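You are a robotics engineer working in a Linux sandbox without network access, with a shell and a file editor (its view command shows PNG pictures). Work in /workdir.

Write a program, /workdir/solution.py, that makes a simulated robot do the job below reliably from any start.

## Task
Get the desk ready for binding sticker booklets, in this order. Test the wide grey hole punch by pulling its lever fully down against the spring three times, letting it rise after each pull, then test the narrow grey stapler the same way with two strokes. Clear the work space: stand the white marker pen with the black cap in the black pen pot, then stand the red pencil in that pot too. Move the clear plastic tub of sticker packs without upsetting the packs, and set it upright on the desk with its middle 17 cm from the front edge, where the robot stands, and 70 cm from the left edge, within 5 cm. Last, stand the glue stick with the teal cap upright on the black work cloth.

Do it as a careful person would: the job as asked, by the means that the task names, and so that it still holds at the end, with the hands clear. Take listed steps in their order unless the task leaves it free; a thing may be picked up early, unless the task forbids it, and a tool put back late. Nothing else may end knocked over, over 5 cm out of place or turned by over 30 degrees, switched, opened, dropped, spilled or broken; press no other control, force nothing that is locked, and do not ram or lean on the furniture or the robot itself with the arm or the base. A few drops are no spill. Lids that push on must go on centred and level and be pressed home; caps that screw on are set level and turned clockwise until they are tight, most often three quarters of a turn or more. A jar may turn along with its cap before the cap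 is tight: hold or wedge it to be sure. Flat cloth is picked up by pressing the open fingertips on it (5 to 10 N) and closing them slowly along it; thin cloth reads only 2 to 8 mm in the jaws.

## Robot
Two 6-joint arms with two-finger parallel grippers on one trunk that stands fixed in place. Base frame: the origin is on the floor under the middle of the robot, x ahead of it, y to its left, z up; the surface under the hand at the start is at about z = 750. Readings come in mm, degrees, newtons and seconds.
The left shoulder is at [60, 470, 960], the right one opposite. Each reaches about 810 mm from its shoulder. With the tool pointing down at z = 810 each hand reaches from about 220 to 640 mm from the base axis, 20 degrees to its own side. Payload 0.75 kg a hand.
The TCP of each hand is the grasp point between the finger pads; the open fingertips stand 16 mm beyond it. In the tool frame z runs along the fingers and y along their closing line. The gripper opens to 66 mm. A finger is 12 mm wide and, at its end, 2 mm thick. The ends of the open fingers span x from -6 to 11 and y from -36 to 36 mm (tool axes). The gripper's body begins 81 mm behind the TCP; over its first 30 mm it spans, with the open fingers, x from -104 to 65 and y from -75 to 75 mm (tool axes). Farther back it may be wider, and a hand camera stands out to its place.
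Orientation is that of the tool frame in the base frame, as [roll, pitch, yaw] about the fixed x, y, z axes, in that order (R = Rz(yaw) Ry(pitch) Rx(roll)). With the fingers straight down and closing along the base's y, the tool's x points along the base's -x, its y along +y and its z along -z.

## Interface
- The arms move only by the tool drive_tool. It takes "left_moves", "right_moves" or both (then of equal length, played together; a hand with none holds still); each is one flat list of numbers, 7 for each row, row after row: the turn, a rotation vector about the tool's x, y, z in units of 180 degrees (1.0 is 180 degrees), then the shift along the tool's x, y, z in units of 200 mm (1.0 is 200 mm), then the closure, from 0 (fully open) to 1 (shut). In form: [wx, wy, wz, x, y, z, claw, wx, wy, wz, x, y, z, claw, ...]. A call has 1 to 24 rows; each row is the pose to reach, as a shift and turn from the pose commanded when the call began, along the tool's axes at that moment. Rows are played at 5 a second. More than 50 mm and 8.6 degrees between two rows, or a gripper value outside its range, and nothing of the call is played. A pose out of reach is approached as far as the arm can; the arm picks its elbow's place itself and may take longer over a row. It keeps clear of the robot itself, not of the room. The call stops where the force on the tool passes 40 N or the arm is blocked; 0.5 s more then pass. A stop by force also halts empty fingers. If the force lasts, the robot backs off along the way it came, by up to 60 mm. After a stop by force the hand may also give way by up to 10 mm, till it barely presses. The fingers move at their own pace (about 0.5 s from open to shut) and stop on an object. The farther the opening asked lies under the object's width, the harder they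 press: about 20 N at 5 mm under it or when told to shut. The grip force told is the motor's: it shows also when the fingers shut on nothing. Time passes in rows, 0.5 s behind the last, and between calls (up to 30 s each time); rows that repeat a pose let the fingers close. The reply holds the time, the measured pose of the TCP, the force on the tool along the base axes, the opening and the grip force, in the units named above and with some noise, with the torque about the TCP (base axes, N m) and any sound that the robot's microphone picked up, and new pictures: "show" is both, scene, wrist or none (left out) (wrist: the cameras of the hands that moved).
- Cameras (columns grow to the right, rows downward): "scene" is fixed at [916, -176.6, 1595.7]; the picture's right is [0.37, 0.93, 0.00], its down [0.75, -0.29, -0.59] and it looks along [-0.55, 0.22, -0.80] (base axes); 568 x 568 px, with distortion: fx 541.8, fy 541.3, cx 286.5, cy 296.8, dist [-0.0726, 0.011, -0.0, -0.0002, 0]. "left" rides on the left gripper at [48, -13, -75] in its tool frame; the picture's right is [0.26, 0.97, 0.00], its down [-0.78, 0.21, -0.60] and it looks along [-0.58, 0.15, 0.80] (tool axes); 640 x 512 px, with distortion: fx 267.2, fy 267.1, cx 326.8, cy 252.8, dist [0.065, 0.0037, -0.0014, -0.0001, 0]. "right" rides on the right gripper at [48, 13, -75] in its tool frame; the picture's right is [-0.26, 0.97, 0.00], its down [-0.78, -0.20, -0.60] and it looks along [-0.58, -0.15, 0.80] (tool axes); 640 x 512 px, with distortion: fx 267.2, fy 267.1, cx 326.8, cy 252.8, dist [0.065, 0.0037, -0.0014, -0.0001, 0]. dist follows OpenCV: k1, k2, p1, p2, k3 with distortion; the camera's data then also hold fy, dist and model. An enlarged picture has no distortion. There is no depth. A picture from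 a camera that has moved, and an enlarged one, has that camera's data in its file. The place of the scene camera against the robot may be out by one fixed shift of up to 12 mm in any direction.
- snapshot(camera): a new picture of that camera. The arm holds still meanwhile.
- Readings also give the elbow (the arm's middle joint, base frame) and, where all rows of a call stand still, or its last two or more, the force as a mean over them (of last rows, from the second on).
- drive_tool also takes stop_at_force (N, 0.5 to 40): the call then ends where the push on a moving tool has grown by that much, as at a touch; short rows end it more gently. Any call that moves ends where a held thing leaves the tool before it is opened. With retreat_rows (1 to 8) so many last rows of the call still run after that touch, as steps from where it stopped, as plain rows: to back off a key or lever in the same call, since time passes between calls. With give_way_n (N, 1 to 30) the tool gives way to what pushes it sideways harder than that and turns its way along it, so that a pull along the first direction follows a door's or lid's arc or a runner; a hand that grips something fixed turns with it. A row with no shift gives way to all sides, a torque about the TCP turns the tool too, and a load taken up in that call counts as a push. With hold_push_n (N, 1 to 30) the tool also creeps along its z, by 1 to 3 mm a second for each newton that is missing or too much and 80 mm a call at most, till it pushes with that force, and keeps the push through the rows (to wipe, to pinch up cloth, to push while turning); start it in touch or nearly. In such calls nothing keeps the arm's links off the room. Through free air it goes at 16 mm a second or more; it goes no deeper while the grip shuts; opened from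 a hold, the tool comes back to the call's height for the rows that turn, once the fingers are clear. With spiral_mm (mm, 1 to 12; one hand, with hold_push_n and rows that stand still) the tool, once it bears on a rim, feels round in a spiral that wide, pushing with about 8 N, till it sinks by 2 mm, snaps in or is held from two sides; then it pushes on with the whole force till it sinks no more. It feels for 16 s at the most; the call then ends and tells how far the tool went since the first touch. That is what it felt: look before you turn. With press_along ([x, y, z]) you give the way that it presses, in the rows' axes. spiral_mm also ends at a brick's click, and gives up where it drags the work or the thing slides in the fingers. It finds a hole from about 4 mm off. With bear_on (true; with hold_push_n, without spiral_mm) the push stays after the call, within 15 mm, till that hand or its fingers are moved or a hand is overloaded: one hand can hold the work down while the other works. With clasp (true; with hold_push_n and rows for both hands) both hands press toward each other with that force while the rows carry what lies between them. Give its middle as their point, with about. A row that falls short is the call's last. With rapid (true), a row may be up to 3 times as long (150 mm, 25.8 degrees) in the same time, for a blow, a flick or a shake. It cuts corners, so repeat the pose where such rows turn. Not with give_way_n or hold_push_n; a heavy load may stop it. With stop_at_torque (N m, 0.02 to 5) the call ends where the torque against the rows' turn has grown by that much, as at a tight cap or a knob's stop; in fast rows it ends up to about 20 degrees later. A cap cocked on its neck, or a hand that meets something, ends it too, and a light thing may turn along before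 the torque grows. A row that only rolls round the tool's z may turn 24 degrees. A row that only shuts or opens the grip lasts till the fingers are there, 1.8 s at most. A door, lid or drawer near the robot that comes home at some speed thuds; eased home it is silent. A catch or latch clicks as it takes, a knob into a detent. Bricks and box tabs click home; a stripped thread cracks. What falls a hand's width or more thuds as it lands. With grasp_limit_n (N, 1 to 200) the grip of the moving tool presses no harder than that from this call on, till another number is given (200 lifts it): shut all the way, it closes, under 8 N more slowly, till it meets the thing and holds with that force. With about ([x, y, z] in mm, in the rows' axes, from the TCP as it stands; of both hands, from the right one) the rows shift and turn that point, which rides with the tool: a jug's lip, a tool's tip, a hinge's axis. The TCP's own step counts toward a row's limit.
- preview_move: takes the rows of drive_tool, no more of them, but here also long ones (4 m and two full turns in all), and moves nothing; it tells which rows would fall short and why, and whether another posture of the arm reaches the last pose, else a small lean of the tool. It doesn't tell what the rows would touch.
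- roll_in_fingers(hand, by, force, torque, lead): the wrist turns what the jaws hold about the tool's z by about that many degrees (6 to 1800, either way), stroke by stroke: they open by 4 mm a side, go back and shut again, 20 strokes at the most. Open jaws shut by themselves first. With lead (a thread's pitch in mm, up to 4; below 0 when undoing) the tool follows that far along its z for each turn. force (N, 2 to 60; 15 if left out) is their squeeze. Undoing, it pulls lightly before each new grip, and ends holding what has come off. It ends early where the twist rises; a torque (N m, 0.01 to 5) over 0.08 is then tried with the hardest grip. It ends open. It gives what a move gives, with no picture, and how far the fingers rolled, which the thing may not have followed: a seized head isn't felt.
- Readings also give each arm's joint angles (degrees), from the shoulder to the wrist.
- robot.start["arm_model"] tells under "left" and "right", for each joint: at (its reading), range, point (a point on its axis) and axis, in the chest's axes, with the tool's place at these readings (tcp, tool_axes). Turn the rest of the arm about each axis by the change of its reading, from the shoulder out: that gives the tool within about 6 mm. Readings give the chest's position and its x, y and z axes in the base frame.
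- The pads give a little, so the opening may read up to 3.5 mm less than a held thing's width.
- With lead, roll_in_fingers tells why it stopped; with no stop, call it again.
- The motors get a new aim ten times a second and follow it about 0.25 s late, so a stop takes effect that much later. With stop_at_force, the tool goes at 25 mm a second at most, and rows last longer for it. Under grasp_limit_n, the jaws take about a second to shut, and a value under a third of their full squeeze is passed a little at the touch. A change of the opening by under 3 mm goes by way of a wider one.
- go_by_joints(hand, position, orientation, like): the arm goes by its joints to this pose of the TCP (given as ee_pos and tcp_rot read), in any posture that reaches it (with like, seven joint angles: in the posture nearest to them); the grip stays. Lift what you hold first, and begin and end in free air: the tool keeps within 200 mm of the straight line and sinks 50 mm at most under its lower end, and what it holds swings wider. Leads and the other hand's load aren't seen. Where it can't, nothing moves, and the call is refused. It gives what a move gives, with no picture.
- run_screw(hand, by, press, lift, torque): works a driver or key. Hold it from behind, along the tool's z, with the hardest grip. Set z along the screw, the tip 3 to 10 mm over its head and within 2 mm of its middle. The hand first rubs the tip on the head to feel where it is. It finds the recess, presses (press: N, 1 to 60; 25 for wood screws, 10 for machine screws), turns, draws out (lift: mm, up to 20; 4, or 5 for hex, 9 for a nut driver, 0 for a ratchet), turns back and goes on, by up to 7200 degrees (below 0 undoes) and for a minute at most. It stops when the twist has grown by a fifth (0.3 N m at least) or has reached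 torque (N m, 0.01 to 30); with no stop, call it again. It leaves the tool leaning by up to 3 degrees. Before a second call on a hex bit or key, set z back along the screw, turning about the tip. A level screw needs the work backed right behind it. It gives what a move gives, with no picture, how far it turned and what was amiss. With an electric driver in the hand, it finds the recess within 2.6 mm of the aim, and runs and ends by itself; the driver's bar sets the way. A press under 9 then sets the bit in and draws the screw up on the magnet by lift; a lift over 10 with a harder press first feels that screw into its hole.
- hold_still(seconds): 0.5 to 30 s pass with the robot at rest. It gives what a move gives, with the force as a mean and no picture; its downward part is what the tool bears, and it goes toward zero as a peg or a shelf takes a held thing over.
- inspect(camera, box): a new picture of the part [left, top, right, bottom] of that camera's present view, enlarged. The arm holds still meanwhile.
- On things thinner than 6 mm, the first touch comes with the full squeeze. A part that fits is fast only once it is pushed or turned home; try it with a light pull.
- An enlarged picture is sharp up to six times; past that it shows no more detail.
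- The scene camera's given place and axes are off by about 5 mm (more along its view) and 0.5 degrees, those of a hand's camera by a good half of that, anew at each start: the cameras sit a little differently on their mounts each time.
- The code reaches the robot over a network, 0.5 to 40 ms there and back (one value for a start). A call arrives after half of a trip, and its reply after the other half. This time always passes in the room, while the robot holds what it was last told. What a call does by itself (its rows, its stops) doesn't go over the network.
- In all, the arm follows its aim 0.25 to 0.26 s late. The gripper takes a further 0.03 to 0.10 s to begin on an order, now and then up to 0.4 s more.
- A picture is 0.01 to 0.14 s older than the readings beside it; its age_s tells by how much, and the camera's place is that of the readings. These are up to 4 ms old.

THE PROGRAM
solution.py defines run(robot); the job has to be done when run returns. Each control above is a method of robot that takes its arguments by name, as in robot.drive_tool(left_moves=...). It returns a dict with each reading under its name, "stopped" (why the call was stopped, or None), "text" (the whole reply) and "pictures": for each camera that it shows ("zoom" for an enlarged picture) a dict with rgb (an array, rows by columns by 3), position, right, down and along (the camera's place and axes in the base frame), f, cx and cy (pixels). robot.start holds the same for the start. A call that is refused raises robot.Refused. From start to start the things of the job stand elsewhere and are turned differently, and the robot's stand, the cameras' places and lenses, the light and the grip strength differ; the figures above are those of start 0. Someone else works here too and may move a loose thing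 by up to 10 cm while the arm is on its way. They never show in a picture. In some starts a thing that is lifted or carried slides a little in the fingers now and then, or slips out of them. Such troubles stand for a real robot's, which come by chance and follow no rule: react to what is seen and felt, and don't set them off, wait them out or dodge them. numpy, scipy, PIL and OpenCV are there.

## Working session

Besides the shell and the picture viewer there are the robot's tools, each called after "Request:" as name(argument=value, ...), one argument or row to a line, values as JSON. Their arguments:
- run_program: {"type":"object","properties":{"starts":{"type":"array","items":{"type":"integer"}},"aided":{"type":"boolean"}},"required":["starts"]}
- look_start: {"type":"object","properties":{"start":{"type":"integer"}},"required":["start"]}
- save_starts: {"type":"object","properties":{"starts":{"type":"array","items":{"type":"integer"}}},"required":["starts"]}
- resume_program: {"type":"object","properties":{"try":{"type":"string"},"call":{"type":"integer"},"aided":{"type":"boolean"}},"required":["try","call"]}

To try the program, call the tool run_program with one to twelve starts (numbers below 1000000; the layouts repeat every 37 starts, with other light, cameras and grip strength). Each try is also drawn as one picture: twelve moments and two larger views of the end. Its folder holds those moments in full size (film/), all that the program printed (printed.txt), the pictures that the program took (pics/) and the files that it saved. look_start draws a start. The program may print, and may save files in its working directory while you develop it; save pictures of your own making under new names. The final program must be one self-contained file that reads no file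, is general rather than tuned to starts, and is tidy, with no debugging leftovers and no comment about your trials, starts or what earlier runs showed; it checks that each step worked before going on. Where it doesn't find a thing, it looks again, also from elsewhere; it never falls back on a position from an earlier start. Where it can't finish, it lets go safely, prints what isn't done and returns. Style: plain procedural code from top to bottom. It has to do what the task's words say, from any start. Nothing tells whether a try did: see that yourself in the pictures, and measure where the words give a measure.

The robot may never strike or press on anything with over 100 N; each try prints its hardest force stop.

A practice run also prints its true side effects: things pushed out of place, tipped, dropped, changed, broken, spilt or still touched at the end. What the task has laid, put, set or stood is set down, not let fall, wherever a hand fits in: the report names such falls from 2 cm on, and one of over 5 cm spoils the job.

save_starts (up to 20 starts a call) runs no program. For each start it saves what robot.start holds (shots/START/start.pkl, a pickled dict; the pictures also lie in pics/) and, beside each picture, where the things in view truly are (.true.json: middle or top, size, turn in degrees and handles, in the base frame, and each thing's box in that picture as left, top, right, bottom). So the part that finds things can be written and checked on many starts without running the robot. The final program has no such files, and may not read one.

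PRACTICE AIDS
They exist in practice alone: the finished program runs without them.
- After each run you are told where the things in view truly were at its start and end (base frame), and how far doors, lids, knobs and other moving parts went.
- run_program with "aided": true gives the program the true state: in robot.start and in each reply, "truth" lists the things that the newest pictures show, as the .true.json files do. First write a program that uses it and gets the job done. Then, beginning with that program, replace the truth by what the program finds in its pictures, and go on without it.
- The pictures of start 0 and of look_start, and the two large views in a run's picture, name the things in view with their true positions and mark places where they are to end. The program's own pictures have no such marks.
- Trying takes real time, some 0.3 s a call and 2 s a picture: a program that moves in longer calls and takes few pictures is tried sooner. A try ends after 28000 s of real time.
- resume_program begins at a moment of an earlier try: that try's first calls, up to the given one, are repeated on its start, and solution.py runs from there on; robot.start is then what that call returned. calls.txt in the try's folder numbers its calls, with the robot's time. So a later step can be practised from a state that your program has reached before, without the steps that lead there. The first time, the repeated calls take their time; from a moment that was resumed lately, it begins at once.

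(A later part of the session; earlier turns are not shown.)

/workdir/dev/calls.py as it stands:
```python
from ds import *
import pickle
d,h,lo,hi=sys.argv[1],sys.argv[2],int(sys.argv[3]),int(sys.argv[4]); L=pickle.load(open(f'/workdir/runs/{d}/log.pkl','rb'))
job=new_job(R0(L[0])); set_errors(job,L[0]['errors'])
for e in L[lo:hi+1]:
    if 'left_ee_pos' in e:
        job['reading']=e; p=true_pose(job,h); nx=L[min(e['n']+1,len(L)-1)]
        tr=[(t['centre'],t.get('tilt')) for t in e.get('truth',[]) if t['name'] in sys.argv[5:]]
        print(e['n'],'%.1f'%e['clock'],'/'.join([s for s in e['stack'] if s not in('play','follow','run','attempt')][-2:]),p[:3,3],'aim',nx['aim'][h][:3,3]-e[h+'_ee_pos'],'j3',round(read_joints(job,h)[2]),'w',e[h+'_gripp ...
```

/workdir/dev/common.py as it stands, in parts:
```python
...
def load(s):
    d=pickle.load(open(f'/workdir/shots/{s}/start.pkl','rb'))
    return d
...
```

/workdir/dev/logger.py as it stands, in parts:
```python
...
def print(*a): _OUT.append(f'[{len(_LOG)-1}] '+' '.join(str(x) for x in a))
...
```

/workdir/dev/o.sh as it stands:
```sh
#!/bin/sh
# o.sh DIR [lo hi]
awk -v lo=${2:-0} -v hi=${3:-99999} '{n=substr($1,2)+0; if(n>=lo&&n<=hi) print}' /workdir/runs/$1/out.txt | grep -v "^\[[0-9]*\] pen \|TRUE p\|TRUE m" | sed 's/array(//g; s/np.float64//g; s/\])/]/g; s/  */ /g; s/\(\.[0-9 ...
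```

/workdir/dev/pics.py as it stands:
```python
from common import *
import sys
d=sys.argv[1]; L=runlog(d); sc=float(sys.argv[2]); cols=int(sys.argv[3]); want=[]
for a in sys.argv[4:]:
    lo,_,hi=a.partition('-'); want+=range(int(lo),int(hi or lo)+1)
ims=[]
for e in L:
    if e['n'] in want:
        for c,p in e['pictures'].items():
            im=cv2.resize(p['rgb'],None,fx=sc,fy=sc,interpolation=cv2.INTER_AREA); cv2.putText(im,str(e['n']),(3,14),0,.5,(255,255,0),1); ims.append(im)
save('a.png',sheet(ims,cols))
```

View /workdir/viz/a.png

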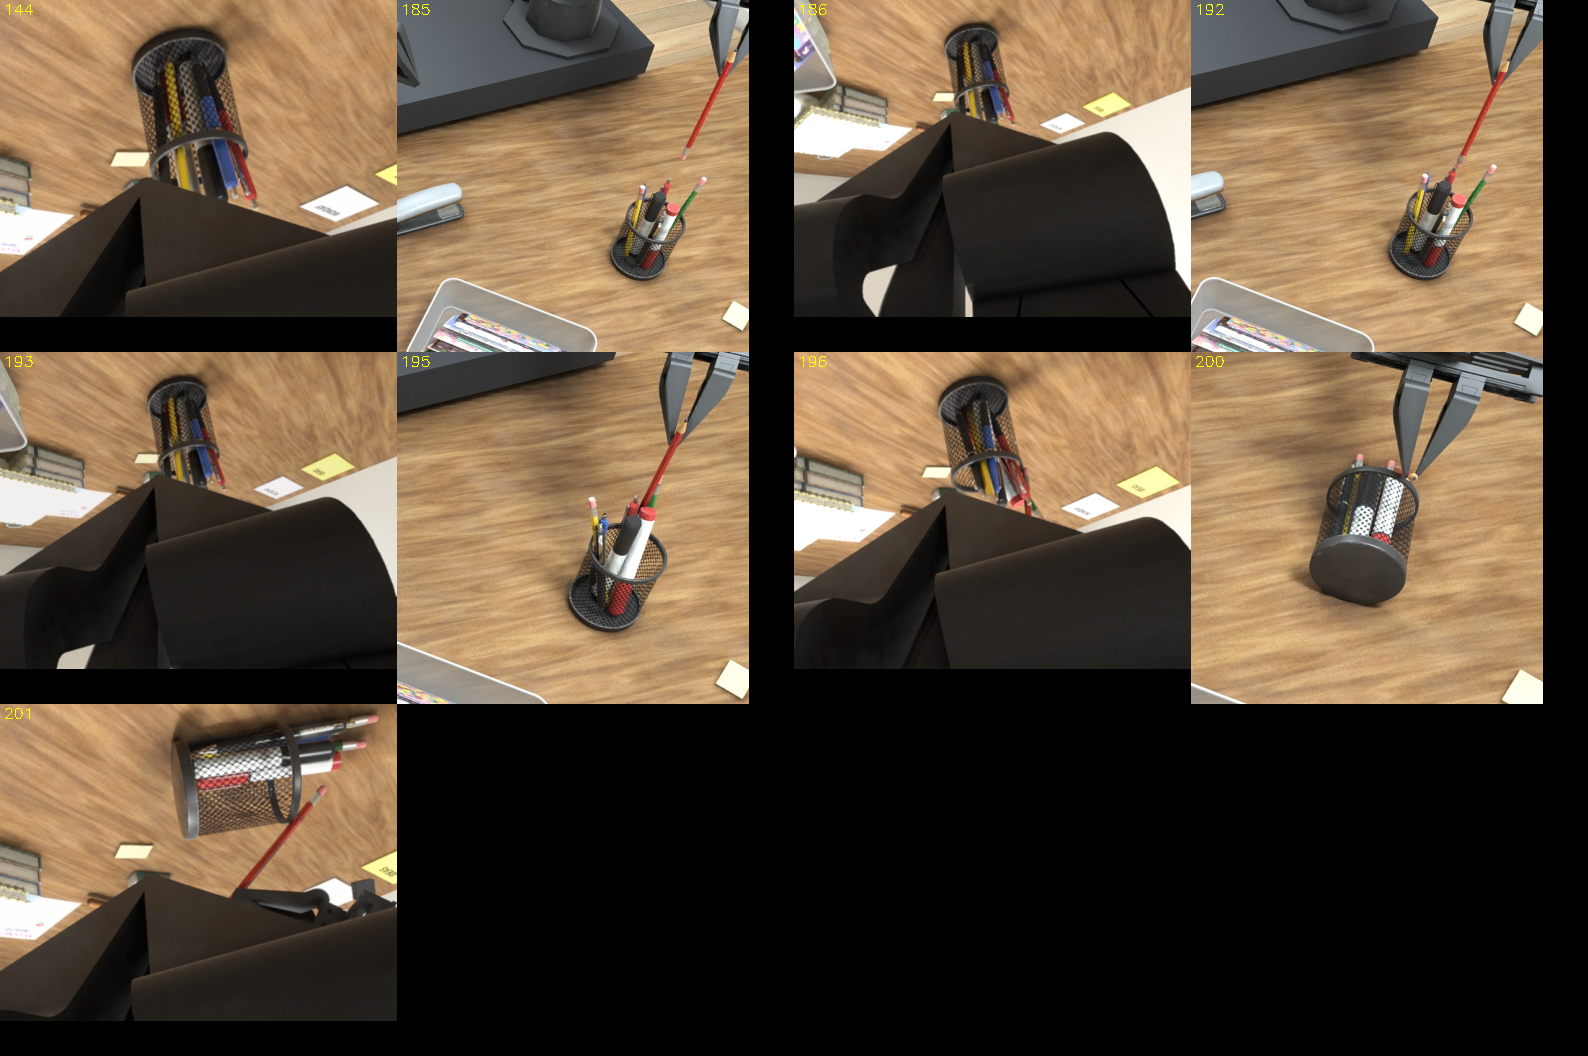

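```bash
cd /workdir/dev; for s in 25 0 26 32 4 34; do echo == $s; grep -h "\] pen \|\] top " ../runs/014_start$s/out.txt | awk '{ if($2=="pen") printf "%s %s:%s(%s) ", ($3=="yellow"?"\n"$1:""), $3,$4,$5; else printf "top%s(%s) ", $3,$NF }'; echo; done; ./o.sh 014_start0 200 330 | grep -v "fit \[" | cut -c1-140 | head -50
```

```text
== 25

[100] yellow:255(0.61)  green:78(0.7)  blue:195(0.24)  red:141(0.79)  dark:300(0.43) topred(1.16) 
[144] yellow:258(0.61)  green:78(0.68)  blue:195(0.23)  red:99(0.41)  dark:318(0.48) topred(1.19) top-1.0(0.64) 
== 0

[99] yellow:288(0.57)  green:108(0.48)  blue:228(0.61)  red:165(0.73)  dark:342(0.48) topred(1.07) 
[183] yellow:288(0.56)  green:108(0.44)  blue:228(0.62)  red:165(0.74)  dark:345(0.5) topred(1.12) top1.0(0.72) 
[341] yellow:288(0.57)  green:108(0.36)  blue:228(0.61)  red:165(0.73)  dark:342(0.42) topred(1.08) top1.0(0.71) 
== 26

[103] yellow:201(0.68)  green:21(0.17)  blue:141(0.7)  red:72(0.64)  dark:255(0.52) topred(1.14) 
[156] yellow:201(0.64)  green:21(0.14)  blue:141(0.72)  red:72(0.5)  dark:48(0.54) topred(1.02) top-1.0(0.56) 
[233] yellow:201(0.65)  green:21(0.14)  blue:141(0.72)  red:318(0.72)  dark:255(0.55) topred(1.03) top-1.0(0.64) 
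== 32

[102] yellow:273(0.56)  green:285(0.63)  blue:48(0.67)  red:21(0.8)  dark:156(0.77) topred(1.25) 
[155] yellow:39(0.26)  green:237(0.08)  blue:276(0.16)  red:255(0.58)  dark:153(0.59) topred(0.94) top1.0(0.61) 
[226] yellow:39(0.3)  green:201(0.12)  blue:264(0.2)  red:237(0.53)  dark:204(0.34) topred(1.02) top1.0(0.51) 
== 4

[100] yellow:324(0.63)  green:144(0.71)  blue:264(0.52)  red:195(0.58)  dark:9(0.59) topred(1.28) 
[142] yellow:300(0.45)  green:228(0.08)  blue:270(0.43)  red:237(0.47)  dark:318(0.56) topred(0.98) top1.0(0.32) 
[203] yellow:300(0.44)  green:219(0.09)  blue:270(0.38)  red:51(0.32)  dark:318(0.6) topred(0.94) top1.0(0.33) 
== 34

[97] yellow:270(0.59)  green:87(0.45)  blue:210(0.47)  red:147(0.65)  dark:324(0.68) topred(1.15) 
[139] yellow:270(0.57)  green:87(0.42)  blue:210(0.45)  red:150(0.38)  dark:324(0.7) topred(1.14) top1.0(0.74) 
[190] yellow:270(0.58)  green:87(0.24)  blue:210(0.45)  red:150(0.37)  dark:324(0.68) topred(1.1) top1.0(0.72) 
[203] entry ((28.03), [-27. , -7.5, 0. ], 8.0, -48, (4.73), (8.79)) 1080
[208] held True [8.4] [8.5] ([ 0. , -12.8, 0.2], [ 15.9, 0.3, -11. ]) tip [515.9 325.3 961.6] axis [-8.5 9.6]
[208] entry ((25.06), [-19.5, 19.5, 0. ], 19.0, 42, (4.29), (7.01)) 1152
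[212] held True [9.5] [8.1] ([ 0. , 11.2, -0. ], [-20. , -0.1, 13.6]) tip [480. 344.8 932.7] axis [7.5 7.5]
[212] entry ((28.03), [-27. , -7.5, 0. ], 8.0, -54, (4.73), (7.63)) 1080
[216] held True [5.8] [8.7] ([ 0.1, 30. , -0. ], [ 7.5, -0.2, 35.9]) tip [445. 406.4 954.1] axis [ 18.1 -23.1]
[216] entry ((28.03), [-27. , -7.5, 0. ], 8.0, 30, (4.73), (12.54)) 936
[220] held True [9.2] [7.] ([ -0.1, -30.1, -0.1], [ 11.2, -0.1, -34.2]) tip [560.8 374.9 977.8] axis [-26. -13.2]
[220] entry ((28.03), [-27. , -7.5, 0. ], 8.0, -54, (4.73), (7.15)) 1080
[224] held True [5.9] [8.6] ([-0. , 18.1, 0.2], [ 2., 0., 22.]) tip [463. 382.9 948.8] axis [ 10.9 -14.3]
[224] Trouble: the rod could not be lined up over the pen pot.
[231] down ([ 0.1, -0.1, -0.6], [-0.6, -0.1, 0.3]) [-3.5, -0.9, 10.8]
[231] TRUE sticker tub [639.0, 127.0, 783.0] yaw -135.0 tilt 0 [750.0, 816.0]
[231] TRUE glue stick [332.0, -181.0, 798.0] yaw 101.0 tilt 0 [750.0, 847.0]
[247] last look pencil ([0. , 0. , 0.1], [ 0.1, -0.1, 0. ])
[249] take pencil ([ 0.2, 0.7, -0.1], [ 2.3, -2.3, 0.2]) 6.8 [-3.8, -2.2, 3.0]
[253] entry ((28.03), [-27. , -7.5, 0. ], 8.0, -48, (4.73), (8.55)) 1080
[258] held True [8.5] [8.3] ([ -0.1, -27. , -0.3], [ 30.8, 0.1, -17.4]) tip [532.7 303.7 984.7] axis [-17.8 18.9]
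[258] entry ((21.96), [ -4.5, -27. , 0. ], 19.0, 0, (4.62), (3.73)) 1296
[261] held True [9.3] [8.7] ([-0.3, 26.4, 0.8], [-18.8, -1.3, 28. ]) tip [450.9 316.9 936.9] axis [25.2 1. ]
[261] entry ((28.03), [-27. , -7.5, 0. ], 8.0, -48, (4.73), (7.44)) 1080
[264] held True [8.1] [8.1] ([ -0.4, -40.1, -0.7], [ 35. , 0.6, -24.5]) tip [544.7 284.9 993.9] axis [-24.4 27. ]
[264] entry ((18.91), [ -4.5, -27. , 0. ], 13.0, 0, (4.62), (2.06)) 1512
[267] held True [8.7] [9.2] ([-0. , 40.9, 0.7], [-10.5, -1.4, 41.4]) tip [419.7 319.6 952.5] axis [37.5 -0.1]
[267] entry ((27.99), [-27. , -7.5, 0. ], 8.0, -48, (4.73), (6.96)) 1116
[270] held True [8.3] [8.] ([ -0.4, -39.9, -1. ], [ 34.1, 1.3, -24.2]) tip [543.7 283. 997.9] axis [-24.6 27.2]
[270] Trouble: the rod could not be lined up over the pen pot.
[279] down ([0.1, 0.2, 0.7], [ 1.4, -0.2, 0.2]) [-0.5, 3.2, -10.6]
[279] TRUE sticker tub [639.0, 127.0, 783.0] yaw -135.0 tilt 0 [750.0, 816.0]
[279] TRUE glue stick [332.0, -181.0, 798.0] yaw 101.0 tilt 0 [750.0, 847.0]
[296] last look pencil ([0. , 0. , 0.1], [0. , 0.2, 0. ])
[298] take pencil ([ 0.5, 0.2, -0.1], [ 1.4, -1. , -0.8]) 6.9 [-5.5, -2.2, 6.8]
[302] entry ((28.03), [-27. , -7.5, 0. ], 8.0, -48, (4.73), (9.41)) 1080
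[307] held True [8.3] [8.6] ([ 0. , -13.9, 0.3], [ 18.2, 0.2, -11.5]) tip [514.4 321.1 963.2] axis [-8.9 10.3]
[307] entry ((24.46), [-27. , -7.5, 0. ], 19.0, 18, (4.73), (6.18)) 1152
[311] held True [9.4] [8.6] ([ 0.1, 13.5, -0.1], [-21.1, -0.2, 16.9]) tip [460.4 327.2 928.9] axis [12.1 4.4]
[311] entry ((28.03), [-27. , -7.5, 0. ], 8.0, -54, (4.73), (7.52)) 1080
[315] held True [6.] [8.4] ([ 0.1, 17.1, -0. ], [ 2.1, -0. , 21.3]) tip [463. 380.8 947.6] axis [ 10.2 -13.7]
[315] entry ((28.03), [-27. , -7.5, 0. ], 8.0, -48, (4.73), (10.86)) 1080
[318] held True [8.7] [8.] ([ -0.1, -26.7, -0.1], [ 18.2, 0. , -27.1]) tip [536.7 291.2 974.2] axis [-17.4 19. ]
[318] entry ((27.81), [-19.5, 19.5, 0. ], 8.0, 42, (4.29), (7.31)) 1116
[322] held True [9.3] [8.1] ([-0. , 8. , 0.6], [-10.1, -0.3, 8.8]) tip [487.9 348.2 939.5] axis [4.9 6.2]
[325] held True [9.4] [8.4] ([-0. , -0.3, -0. ], [-1.1, 0.1, 0.5]) tip [499.6 367.6 900.6] axis [-0.1 0. ]
[325] at [-0.4 0. -2.4] [0.2, 2.1, 3.9]
[328] held True [8.2] [9.4] ([ 0. , -0.1, 0.1], [2.1, 0. , 0.3]) tip [500. 368.1 850.4] axis [-0.4 -0.3]
[328] at [-0.1 0.5 2.4] [-1.0, 0.6, 3.8]
[329] stage [ 0.4 -0.1 70.4] [-1.1, -1.1, 4.9]
[330] stage [-1. -0.9 44.6] [2.4, -1.3, 6.1]
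```

```bash
cd /workdir/dev; ./o.sh 014_start26 236 290 | grep -v "last look"| cut -c1-200; python3 calls.py 014_start26 left 260 284 "sticker tub" | cut -c1-170;  ./o.sh 014_start34 250 280 | cut -c1-200; python3 calls.py 014_start34 right 256 274 "glue stick" | cut -c1-170
```

```text
[238] fit ['tub'] [ 638.7 -121.2 750. ] 45 [0.82, 0.48, 0.35, 0.82]
[238] off [ 317.1 -168.3 0. ]
[238] TRUE sticker tub [639.0, -123.0, 783.0] yaw -135.0 tilt 0 [750.0, 816.0]
[242] fit ['tub'] [ 639.3 -121.2 750. ] 45 [0.74, 0.4, 0.31, 0.74]
[247] fit ['tub'] [ 639.2 -121.2 750. ] 45 [0.66, 0.45, 0.35, 0.66]
[249] pulled [-98.1 19.3 0. ] [-79.8 13.1 0. ] 2.20 None [15.8, 14.1, -7.0]
[255] fit ['tub'] [ 572.7 -109.3 750. ] 38 [0.75, 0.5, 0.46, 0.75]
[258] fit ['tub'] [ 572.7 -109.1 750. ] 38 [0.76, 0.37, 0.45, 0.76]
[262] fit ['tub'] [ 572.8 -109.5 750. ] 38 [0.77, 0.48, 0.36, 0.77]
[264] pulled [-42.8 55.4 0. ] [-29.7 38.5 0. ] 1.65 None [-13.0, -20.9, 4.4]
[273] fit ['tub'] [542.9 -68.3 750. ] 36 [0.75, 0.41, 0.34, 0.75]
[280] fit ['tub'] [542.7 -68.4 750. ] 36 [0.77, 0.39, 0.43, 0.77]
[282] pulled [-40.9 56.8 0. ] [-30.2 41.3 0. ] 4.49 None [13.9, -16.2, -6.9]
[284] Trouble: no hand gets at the tub.
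[289] fit ['tub'] [511.1 -23.6 750. ] 34 [0.91, 0.51, 0.46, 0.91]
[289] off [189.4 -70.7 0. ]
[289] TRUE sticker tub [511.0, -24.0, 783.0] yaw -146.0 tilt 0 [750.0, 816.0]
[289] Trouble: no hand gets at the tub.
260 520.7 pull_nearer/move [ 275.5  627.3 1051.9] aim [ 2.5 -2.   5.2] j3 110 w 14.3 F [2.6, 1.5, -0.2]  ([572.0, -111.0, 783.0], 0)
263 525.6 pull_nearer/move [ 275.4  627.3 1052. ] aim [ 2.6 -2.   5.1] j3 110 w 14.3 F [2.3, 0.9, -0.3]  ([572.0, -111.0, 783.0], 0)
264 528.9 pull_nearer/move [ 275.4  627.3 1052.1] aim [ 2.6 -2.   5. ] j3 110 w 14.3 F [0.4, 0.7, -1.2]  ([542.0, -70.0, 783.0], 0)
265 530.7 pull_nearer/move [ 275.4  627.4 1052.1] aim [ 2.6 -2.1  5. ] j3 110 w 14.3 F [1.2, 1.3, -0.8]  ([542.0, -70.0, 783.0], 0)
266 533.0 pull_nearer/move [ 275.4  627.4 1052.1] aim [ 2.6 -2.1  5. ] j3 110 w 14.3 F [1.0, 1.6, -0.3]  ([542.0, -70.0, 783.0], 0)
267 539.9 park/travel [ 275.3  627.3 1052.3] aim [ 2.7 -2.   4.8] j3 110 w 14.3 F [2.0, 0.9, 0.2]  ([542.0, -70.0, 783.0], 0)
268 543.6 park/travel [ 275.3  627.3 1052.3] aim [ 2.7 -2.   4.8] j3 110 w 14.3 F [1.4, -0.2, 0.3]  ([542.0, -70.0, 783.0], 0)
269 545.1 approach/set_fingers [ 275.3  627.3 1052.4] aim [ 2.7 -2.   4.7] j3 110 w 65.7 F [1.9, 1.0, 0.4]  ([542.0, -70.0, 783.0], 0)
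270 550.0 approach/travel [ 567.3  290.4 1054.6] aim [ 4.4 -5.6 -0.1] j3 63 w 65.7 F [-18.2, 6.8, -7.0]  ([542.0, -70.0, 783.0], 0)
271 554.5 approach/travel [488.9 -20.1 867.5] aim [ -4.   -1.5 -10.4] j3 61 w 65.7 F [4.8, -3.7, 6.5]  ([542.0, -70.0, 783.0], 0)
274 557.5 pull_nearer/set_fingers [488.3 -20.6 865.5] aim [-3.4 -1.  -8.4] j3 61 w 35.8 F [3.0, -3.8, 5.5]  ([542.0, -70.0, 783.0], 0)
275 559.2 pull_nearer/move [480.1  12.1 834.1] aim [ 1.2 -2.9 18.1] j3 74 w 35.8 F [16.3, -18.4, -5.9]  ([542.0, -70.0, 783.0], 0)
276 560.5 move/settle [482.9  12.7 843.5] aim [ 2.5 -5.  19.7] j3 74 w 35.8 F [7.0, -7.3, -6.6]  ([542.0, -70.0, 783.0], 0)
277 561.9 move/settle [480.8  15.4 837.3] aim [-1.8 -3.1 -4.6] j3 75 w 35.8 F [4.6, -4.4, 3.0]  ([542.0, -70.0, 783.0], 0)
278 563.2 move/settle [481.9  12.6 841.1] aim [-2.2 -4.  -5.5] j3 74 w 35.8 F [-15.1, 16.1, 0.7]  ([542.0, -70.0, 783.0], 0)
281 567.7 pull_nearer/move [497.6  -9.9 795.5] aim [-1.3 -1.2 -4.4] j3 64 w 35.8 F [-16.1, 17.3, 4.1]  ([542.0, -70.0, 783.0], 0)
282 571.0 pull_nearer/move [460.6  45.3 801.5] aim [ 1.4 -1.6 13. ] j3 88 w 36.1 F [13.9, -16.2, -6.9]  ([511.0, -24.0, 783.0], 0)
283 572.8 pull_nearer/move [468.7  33.4 797.1] aim [-2.1 -3.1 -5.5] j3 84 w 35.5 F [-11.3, 14.9, 3.0]  ([511.0, -24.0, 783.0], 0)
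284 575.1 pull_nearer/move [453.7  52.2 843. ] aim [ 1.  -2.7 13.6] j3 90 w 35.5 F [11.2, -12.0, -7.4]  ([511.0, -24.0, 783.0], 0)
[250] fit ['glue stick'] [ 335.1 -235.9 798.5] 0 [0.65, 0.43, 0.32, 0.65]
[259] fit ['glue stick'] [ 335.3 -236.3 798.5] 0 [0.64, 0.41, 0.31, 0.64]
[259] last look glue stick ([0., 0., 0.], [ 0. , -0.4, -0.2])
[261] take glue stick ([0.1, 0.1, 0.1], [-0.7, -1.5, 0.7]) 23.3 [5.9, 5.2, 10.6]
[270] down ([ 0.1, -0.4, -0. ], [-1.7, 0. , -1.1]) [-3.2, -0.2, 7.0]
[270] TRUE sticker tub [328.0, 266.0, 783.0] yaw -19.0 tilt 0 [750.0, 816.0]
[270] TRUE glue stick [485.0, -367.0, 799.0] yaw 47.0 tilt 0 [750.0, 847.0]
[276] fit ['glue stick'] [ 534.6 -368.1 798.5] 0 [0.75, 0.64, 0.53, 0.0]
[276] TRUE glue stick [524.0, -358.0, 763.0] yaw -45.0 tilt 90 [748.0, 778.0]
[276] All done.
256 515.9 move/settle [ 335.8 -234.1  876.7] aim [-1.1 -3.5 -7.4] j3 114 w 50.1 F [1.2, 2.7, 6.6]  ([334.0, -239.0, 798.0], 0)
257 517.2 move/settle [ 335.1 -235.9  874.6] aim [-0.9 -4.3 -6.9] j3 114 w 50.1 F [0.4, 2.4, 5.2]  ([334.0, -239.0, 798.0], 0)
260 522.1 take/move [ 336.8 -236.2  825.4] aim [-3.2 -4.2 -7.1] j3 117 w 50.1 F [2.4, 0.1, 5.0]  ([334.0, -239.0, 798.0], 0)
261 523.4 take/set_fingers [ 336.6 -236.5  824.3] aim [-3.  -3.9 -6.1] j3 117 w 23.3 F [5.9, 5.2, 10.6]  ([334.0, -240.0, 798.0], 0)
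262 525.1 lift/move [ 335.5 -237.3  847.6] aim [4.6 2.3 9.9] j3 116 w 23.3 F [0.6, 1.2, -10.7]  ([334.0, -241.0, 821.0], 0)
263 528.7 carry/travel [ 483.6 -363.1  841. ] aim [-1.1 -3.5 -4.9] j3 97 w 23.3 F [2.8, -0.5, 5.3]  ([481.0, -366.0, 813.0], 1)
264 530.0 travel/settle [ 483.5 -364.   839. ] aim [ 4.3 -3.2 13.1] j3 97 w 23.3 F [13.4, 3.9, -4.8]  ([481.0, -367.0, 811.0], 0)
265 531.3 travel/settle [ 484.8 -364.8  842.1] aim [ 6.8 -2.5 17.2] j3 96 w 23.3 F [0.3, 1.0, -10.8]  ([482.0, -368.0, 814.0], 1)
266 532.7 travel/settle [ 486.5 -364.2  845.9] aim [ 4.4 -2.2 14.5] j3 96 w 23.3 F [12.5, 2.8, -5.6]  ([484.0, -367.0, 818.0], 0)
267 534.4 touch_down/move [ 488.3 -363.7  840. ] aim [-2.  -4.  -3.8] j3 97 w 23.3 F [2.3, 1.7, 5.8]  ([486.0, -367.0, 812.0], 1)
268 536.1 touch_down/move [ 487.4 -362.8  833.5] aim [-2.  -2.7 -4.1] j3 97 w 23.3 F [2.7, 0.7, 5.9]  ([485.0, -366.0, 806.0], 0)
269 537.9 touch_down/move [ 486.9 -363.3  826.9] aim [-1.4 -4.6 -4.4] j3 97 w 23.3 F [1.0, 0.5, 5.3]  ([485.0, -366.0, 799.0], 0)
270 539.2 set_down/move [ 486.8 -363.4  826.4] aim [-2.3 -4.8 -6.1] j3 97 w 23.3 F [-3.2, -0.2, 7.0]  ([485.0, -367.0, 799.0], 0)
271 541.4 set_down/set_fingers [ 486.8 -363.2  826.6] aim [-2.3 -5.  -6.3] j3 97 w 29.5 F [4.9, 1.2, 1.2]  ([524.0, -358.0, 763.0], 90)
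272 543.1 release/set_fingers [ 486.8 -363.   826.5] aim [-2.2 -5.2 -6.2] j3 97 w 49.7 F [4.5, 1.1, 1.0]  ([524.0, -358.0, 763.0], 90)
273 545.5 release/move [ 486.9 -364.4  888. ] aim [ 5.2 -2.4 15.5] j3 94 w 49.7 F [2.9, 1.6, -7.9]  ([524.0, -358.0, 763.0], 90)
274 550.1 park/travel [ 276.4 -629.6 1050. ] aim [-2.2  3.   8.7] j3 110 w 49.7 F [7.5, -4.2, 1.7]  ([524.0, -358.0, 763.0], 90)
```

```bash
cd /workdir/dev; python3 calls.py 014_start0 left 198 224 "pencil" | sed 's/aim.*F \[[^]]*\]//' | cut -c1-200; python3 pics.py 014_start0 0.5 4 207 208 211 212 215 216 219 220
```

```text
198 404.8 take/move [284.5 428.  766.9]   ([325.0, 366.0, 754.0], 0) ([513.0, 381.0, 839.0], 83) ([534.0, 321.0, 839.0], 96)
199 406.1 take/set_fingers [284.4 427.7 766.6]   ([325.0, 366.0, 754.0], 0) ([513.0, 381.0, 839.0], 83) ([534.0, 321.0, 839.0], 96)
200 408.1 lift/move [284.9 427.6 807.4]   ([326.0, 365.0, 795.0], 1) ([513.0, 381.0, 839.0], 83) ([534.0, 321.0, 839.0], 96)
201 412.4 watch_pot/travel [285.6 427.7 808.1]   ([326.0, 366.0, 796.0], 1) ([513.0, 381.0, 839.0], 83) ([534.0, 321.0, 839.0], 96)
202 416.5 watch_pot/travel [286.1 427.8 808.5]   ([327.0, 366.0, 796.0], 1) ([513.0, 381.0, 839.0], 83) ([534.0, 321.0, 839.0], 96)
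204 421.6 carry/travel [370.9 427.5 912.6]   ([376.0, 358.0, 891.0], 34) ([513.0, 381.0, 839.0], 83) ([534.0, 321.0, 839.0], 96)
205 425.3 carry/travel [ 457.9  394.8 1039.5]   ([445.0, 358.0, 978.0], 75) ([513.0, 381.0, 839.0], 83) ([534.0, 321.0, 839.0], 96)
206 429.1 carry/travel [ 487.   356.9 1101.9]   ([501.0, 351.0, 1029.0], 90) ([513.0, 381.0, 839.0], 83) ([534.0, 321.0, 839.0], 96)
209 435.1 carry/travel [ 473.   350.7 1086.2]   ([449.0, 352.0, 1018.0], 57) ([513.0, 381.0, 839.0], 83) ([534.0, 321.0, 839.0], 96)
210 438.5 carry/travel [ 492.5  358.1 1097.6]   ([496.0, 359.0, 1023.0], 79) ([513.0, 381.0, 839.0], 83) ([534.0, 321.0, 839.0], 96)
213 443.9 carry/travel [ 471.7  348.7 1071.6]   ([448.0, 350.0, 1003.0], 60) ([513.0, 381.0, 839.0], 83) ([534.0, 321.0, 839.0], 96)
214 447.0 carry/travel [ 487.5  352.8 1099.5]   ([499.0, 346.0, 1026.0], 89) ([513.0, 381.0, 839.0], 83) ([534.0, 321.0, 839.0], 96)
217 453.3 carry/travel [ 443.5  393.6 1027.6]   ([422.0, 419.0, 961.0], 61) ([513.0, 381.0, 839.0], 83) ([534.0, 321.0, 839.0], 96)
218 456.9 carry/travel [ 477.   331.8 1114.3]   ([523.0, 357.0, 1057.0], 120) ([534.0, 321.0, 839.0], 96) ([513.0, 381.0, 839.0], 83)
221 463.7 carry/travel [ 445.   385.5 1037.8]   ([418.0, 405.0, 972.0], 54) ([513.0, 381.0, 839.0], 83) ([534.0, 321.0, 839.0], 96)
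222 467.4 carry/travel [ 486.   353.1 1107.7]   ([498.0, 346.0, 1034.0], 89) ([513.0, 381.0, 839.0], 83) ([534.0, 321.0, 839.0], 96)
```

View /workdir/viz/a.png

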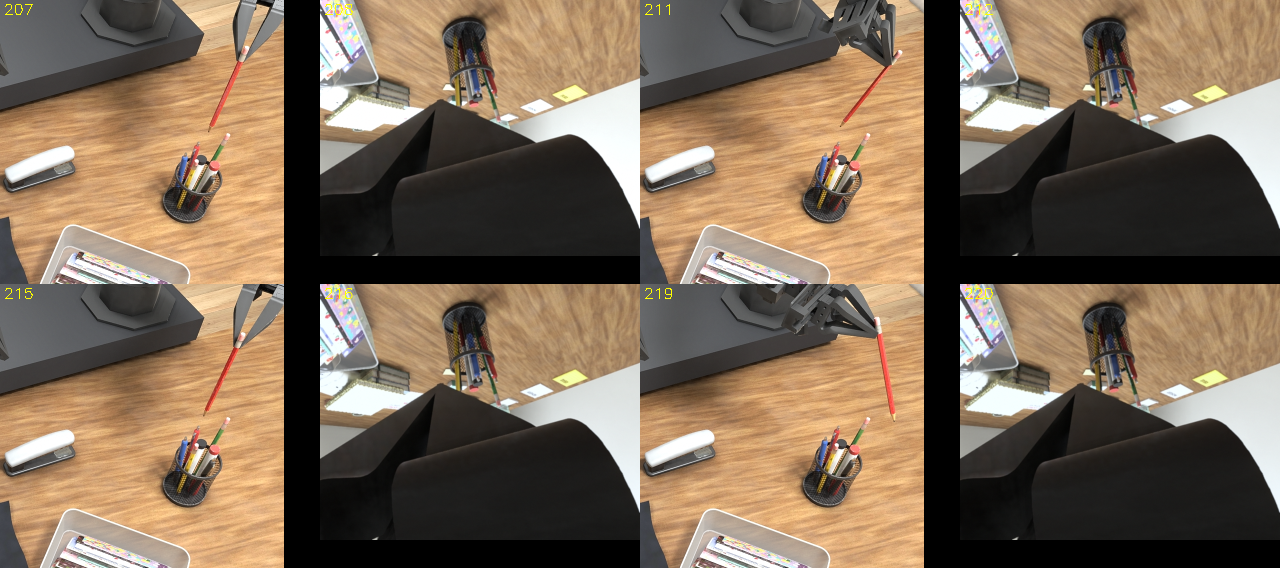

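```bash
cd /workdir/dev; python3 pics.py 014_start34 0.9 2 276 275; ls ../runs/014_start34/film; python3 - <<'E'
import pickle,glob
for f in sorted(glob.glob('/workdir/runs/01[014]*/log.pkl')):
    L=pickle.load(open(f,'rb')); o=[]
    for e in L:
        if 'stand_glue' in e['stack'] and ('set_down' in e['stack']):
            g=[t for t in e.get('truth',[]) if t['name']=='glue stick']
            if g: o.append((e['stack'][-3][:5] if e['stack'][-2]=='follow' else 'fing',g[0]['centre'],g[0]['tilt'],e['right_ft_force'],e['right_gripper_width']))
    print(f.split('/')[-2]); 
    for x in o[-5:-1]: print('    ',*x)
E
```

```text
00_0s.png
01_16s.png
02_55s.png
03_84s.png
04_144s.png
05_177s.png
06_235s.png
07_297s.png
08_363s.png
09_422s.png
10_497s.png
11_550s.png
010_start1
     settl [484.0, -364.0, 811.0] 11 [-3.4, -0.9, -7.6] 23.6
     move [486.0, -364.0, 804.0] 11 [4.1, 0.1, 6.5] 23.6
     fing [489.0, -355.0, 800.0] 0 [-4.5, -1.5, 3.7] 30.6
     fing [489.0, -355.0, 800.0] 0 [7.0, 0.6, 5.1] 50.2
010_start2
     move [432.0, -315.0, 817.0] 8 [2.5, 2.7, 6.3] 23.6
     move [432.0, -315.0, 806.0] 8 [3.0, 1.9, 5.2] 23.6
     fing [428.0, -321.0, 800.0] 0 [-3.2, -0.7, 3.4] 30.4
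     fing [428.0, -321.0, 800.0] 0 [-1.1, -1.2, -0.4] 50.5
010_start31
010_start6
     move [482.0, -564.0, 807.0] 4 [-13.5, 3.9, 2.2] 23.8
     move [481.0, -563.0, 800.0] 4 [5.9, -1.5, 9.3] 23.8
     fing [478.0, -562.0, 800.0] 1 [6.2, -2.3, 4.5] 29.4
     fing [478.0, -562.0, 800.0] 1 [-2.0, 0.3, 3.2] 49.3
011_start0
011_start14
     move [485.0, -366.0, 800.0] 1 [2.0, -0.3, 6.4] 23.1
     move [485.0, -364.0, 799.0] 1 [0.2, -0.9, 6.5] 23.1
     fing [483.0, -364.0, 800.0] 0 [-4.7, 0.0, -1.2] 30.3
     fing [483.0, -364.0, 800.0] 0 [-4.1, -1.3, -0.6] 50.3
011_start22
     move [486.0, -367.0, 803.0] 1 [1.8, 0.1, 4.8] 23.1
     move [486.0, -367.0, 801.0] 1 [-1.7, -0.7, 3.6] 23.1
     fing [487.0, -368.0, 800.0] 0 [-6.3, -2.3, 3.3] 30.4
     fing [487.0, -368.0, 800.0] 0 [2.4, 0.3, 3.9] 50.2
011_start26
011_start31
     move [482.0, -366.0, 799.0] 1 [-1.3, 0.0, 6.2] 23.3
     move [482.0, -365.0, 800.0] 1 [-8.5, -0.8, 5.1] 23.3
     fing [481.0, -365.0, 800.0] 0 [-4.1, -0.6, 0.2] 30.6
     fing [481.0, -365.0, 800.0] 0 [-5.8, -1.3, -0.6] 50.4
011_start5
     move [434.0, -415.0, 799.0] 0 [3.1, 1.6, 6.4] 23.4
     move [435.0, -415.0, 800.0] 0 [12.2, 1.7, -2.2] 23.4
     fing [435.0, -416.0, 800.0] 0 [10.6, 2.1, -3.6] 30.4
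     fing [435.0, -416.0, 800.0] 0 [2.8, 0.8, -4.6] 50.3
011_start6
     move [485.0, -571.0, 799.0] 2 [3.2, -1.4, 8.4] 23.5
     move [486.0, -570.0, 799.0] 1 [6.1, -1.7, 11.6] 23.5
     fing [482.0, -568.0, 800.0] 4 [-2.1, 1.1, 2.8] 29.8
     fing [482.0, -568.0, 800.0] 4 [3.5, -1.4, 4.7] 49.7
011_start9
     move [478.0, -367.0, 800.0] 1 [0.0, -0.4, 5.4] 23.3
     move [478.0, -367.0, 799.0] 1 [3.1, 1.0, 5.7] 23.3
     fing [477.0, -367.0, 800.0] 0 [3.9, 1.1, 0.9] 30.4
     fing [477.0, -367.0, 800.0] 0 [4.3, 0.0, 1.1] 50.6
014_start0
     move [483.0, -313.0, 799.0] 1 [4.6, 2.4, 6.1] 23.1
     move [483.0, -314.0, 799.0] 1 [3.1, 2.3, 8.7] 23.1
     fing [483.0, -313.0, 800.0] 0 [0.3, 0.0, 3.1] 30.2
     fing [483.0, -313.0, 800.0] 0 [1.4, -0.3, 3.3] 50.6
014_start25
014_start26
014_start32
     move [447.0, -303.0, 799.0] 1 [0.7, 0.6, 7.1] 23.4
     move [448.0, -303.0, 799.0] 1 [3.4, 2.6, 10.3] 23.4
     fing [445.0, -302.0, 800.0] 0 [-4.4, -2.7, -1.2] 30.2
     fing [445.0, -302.0, 800.0] 0 [-4.1, -2.5, -1.0] 50.0
014_start34
     move [485.0, -366.0, 799.0] 0 [1.0, 0.5, 5.3] 23.3
     move [485.0, -367.0, 799.0] 0 [-3.2, -0.2, 7.0] 23.3
     fing [524.0, -358.0, 763.0] 90 [4.9, 1.2, 1.2] 29.5
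     fing [524.0, -358.0, 763.0] 90 [4.5, 1.1, 1.0] 49.7
014_start4
     move [480.0, -365.0, 800.0] 2 [-0.4, 1.2, 4.5] 23.5
     move [480.0, -365.0, 800.0] 1 [10.6, 2.6, -3.8] 23.5
     fing [478.0, -365.0, 800.0] 0 [12.3, 2.6, -4.1] 30.5
     fing [478.0, -365.0, 800.0] 0 [14.2, 3.0, -3.1] 50.1
```

View /workdir/viz/a.png

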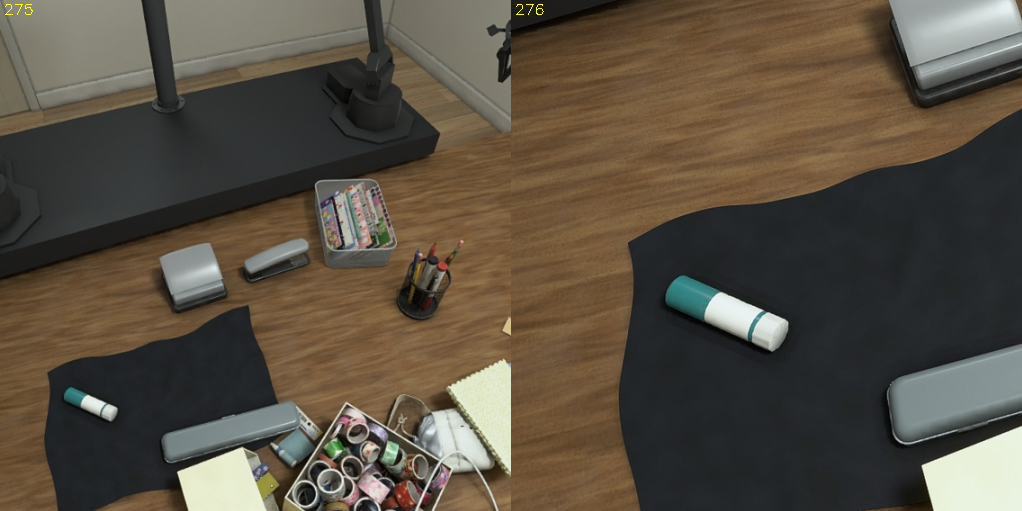

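```bash
cd /workdir; wc -l dev/parts/*; ls dev runs | head -100
```

```text
  140 dev/parts/10_geometry.py
   69 dev/parts/20_clearance.py
  194 dev/parts/30_motion.py
  210 dev/parts/40_pictures.py
  208 dev/parts/50_finding.py
  137 dev/parts/55_survey.py
   63 dev/parts/60_levers.py
  103 dev/parts/65_holding.py
  356 dev/parts/70_rods.py
  189 dev/parts/80_tub.py
  107 dev/parts/85_glue.py
   36 dev/parts/90_run.py
 1812 total
dev:
an1.py
an2.py
an3.py
an4.py
ba_004_start0.pkl
ba_004_start4.pkl
build.py
cal_1.npy
cal_11.npy
cal_18.npy
cal_2.npy
cal_28.npy
cal_31.npy
cal_32.npy
cal_33.npy
cal_5.npy
cal_6.npy
calls.py
carve.pkl
carve.py
col.py
common.py
ds.py
ed.py
explore_lib.py
fast.py
geo.py
logger.py
mkfast.py
mkres.py
o.sh
o1
o2
ov.py
par.sh
parts
pics.py
reg0.py
reg_004_start0.pkl
reg_004_start4.pkl
res.py
rp.py
sol.py
t1.py
t10.py
t11.py
t12.py
t13.py
t14.py
t15.py
t16.py
t17.py
t18.py
t19.py
t2.py
t3.py
t4.py
t5.py
t6.py
t7.py
t8.py
t9.py
x1.py
x2.py
x3.py
x4.py
x5.py
x6.py
x7.py
x8.py

runs:
003_start0
004_start0
004_start4
005_start0
006_start1
006_start11
006_start18
006_start2
006_start28
006_start31
006_start32
006_start33
006_start5
006_start6
007_start33
007_start6
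008_start2
008_start31
009_start1
009_start6
010_start1
010_start2
010_start31
010_start6
011_start0
011_start14
011_start22
```

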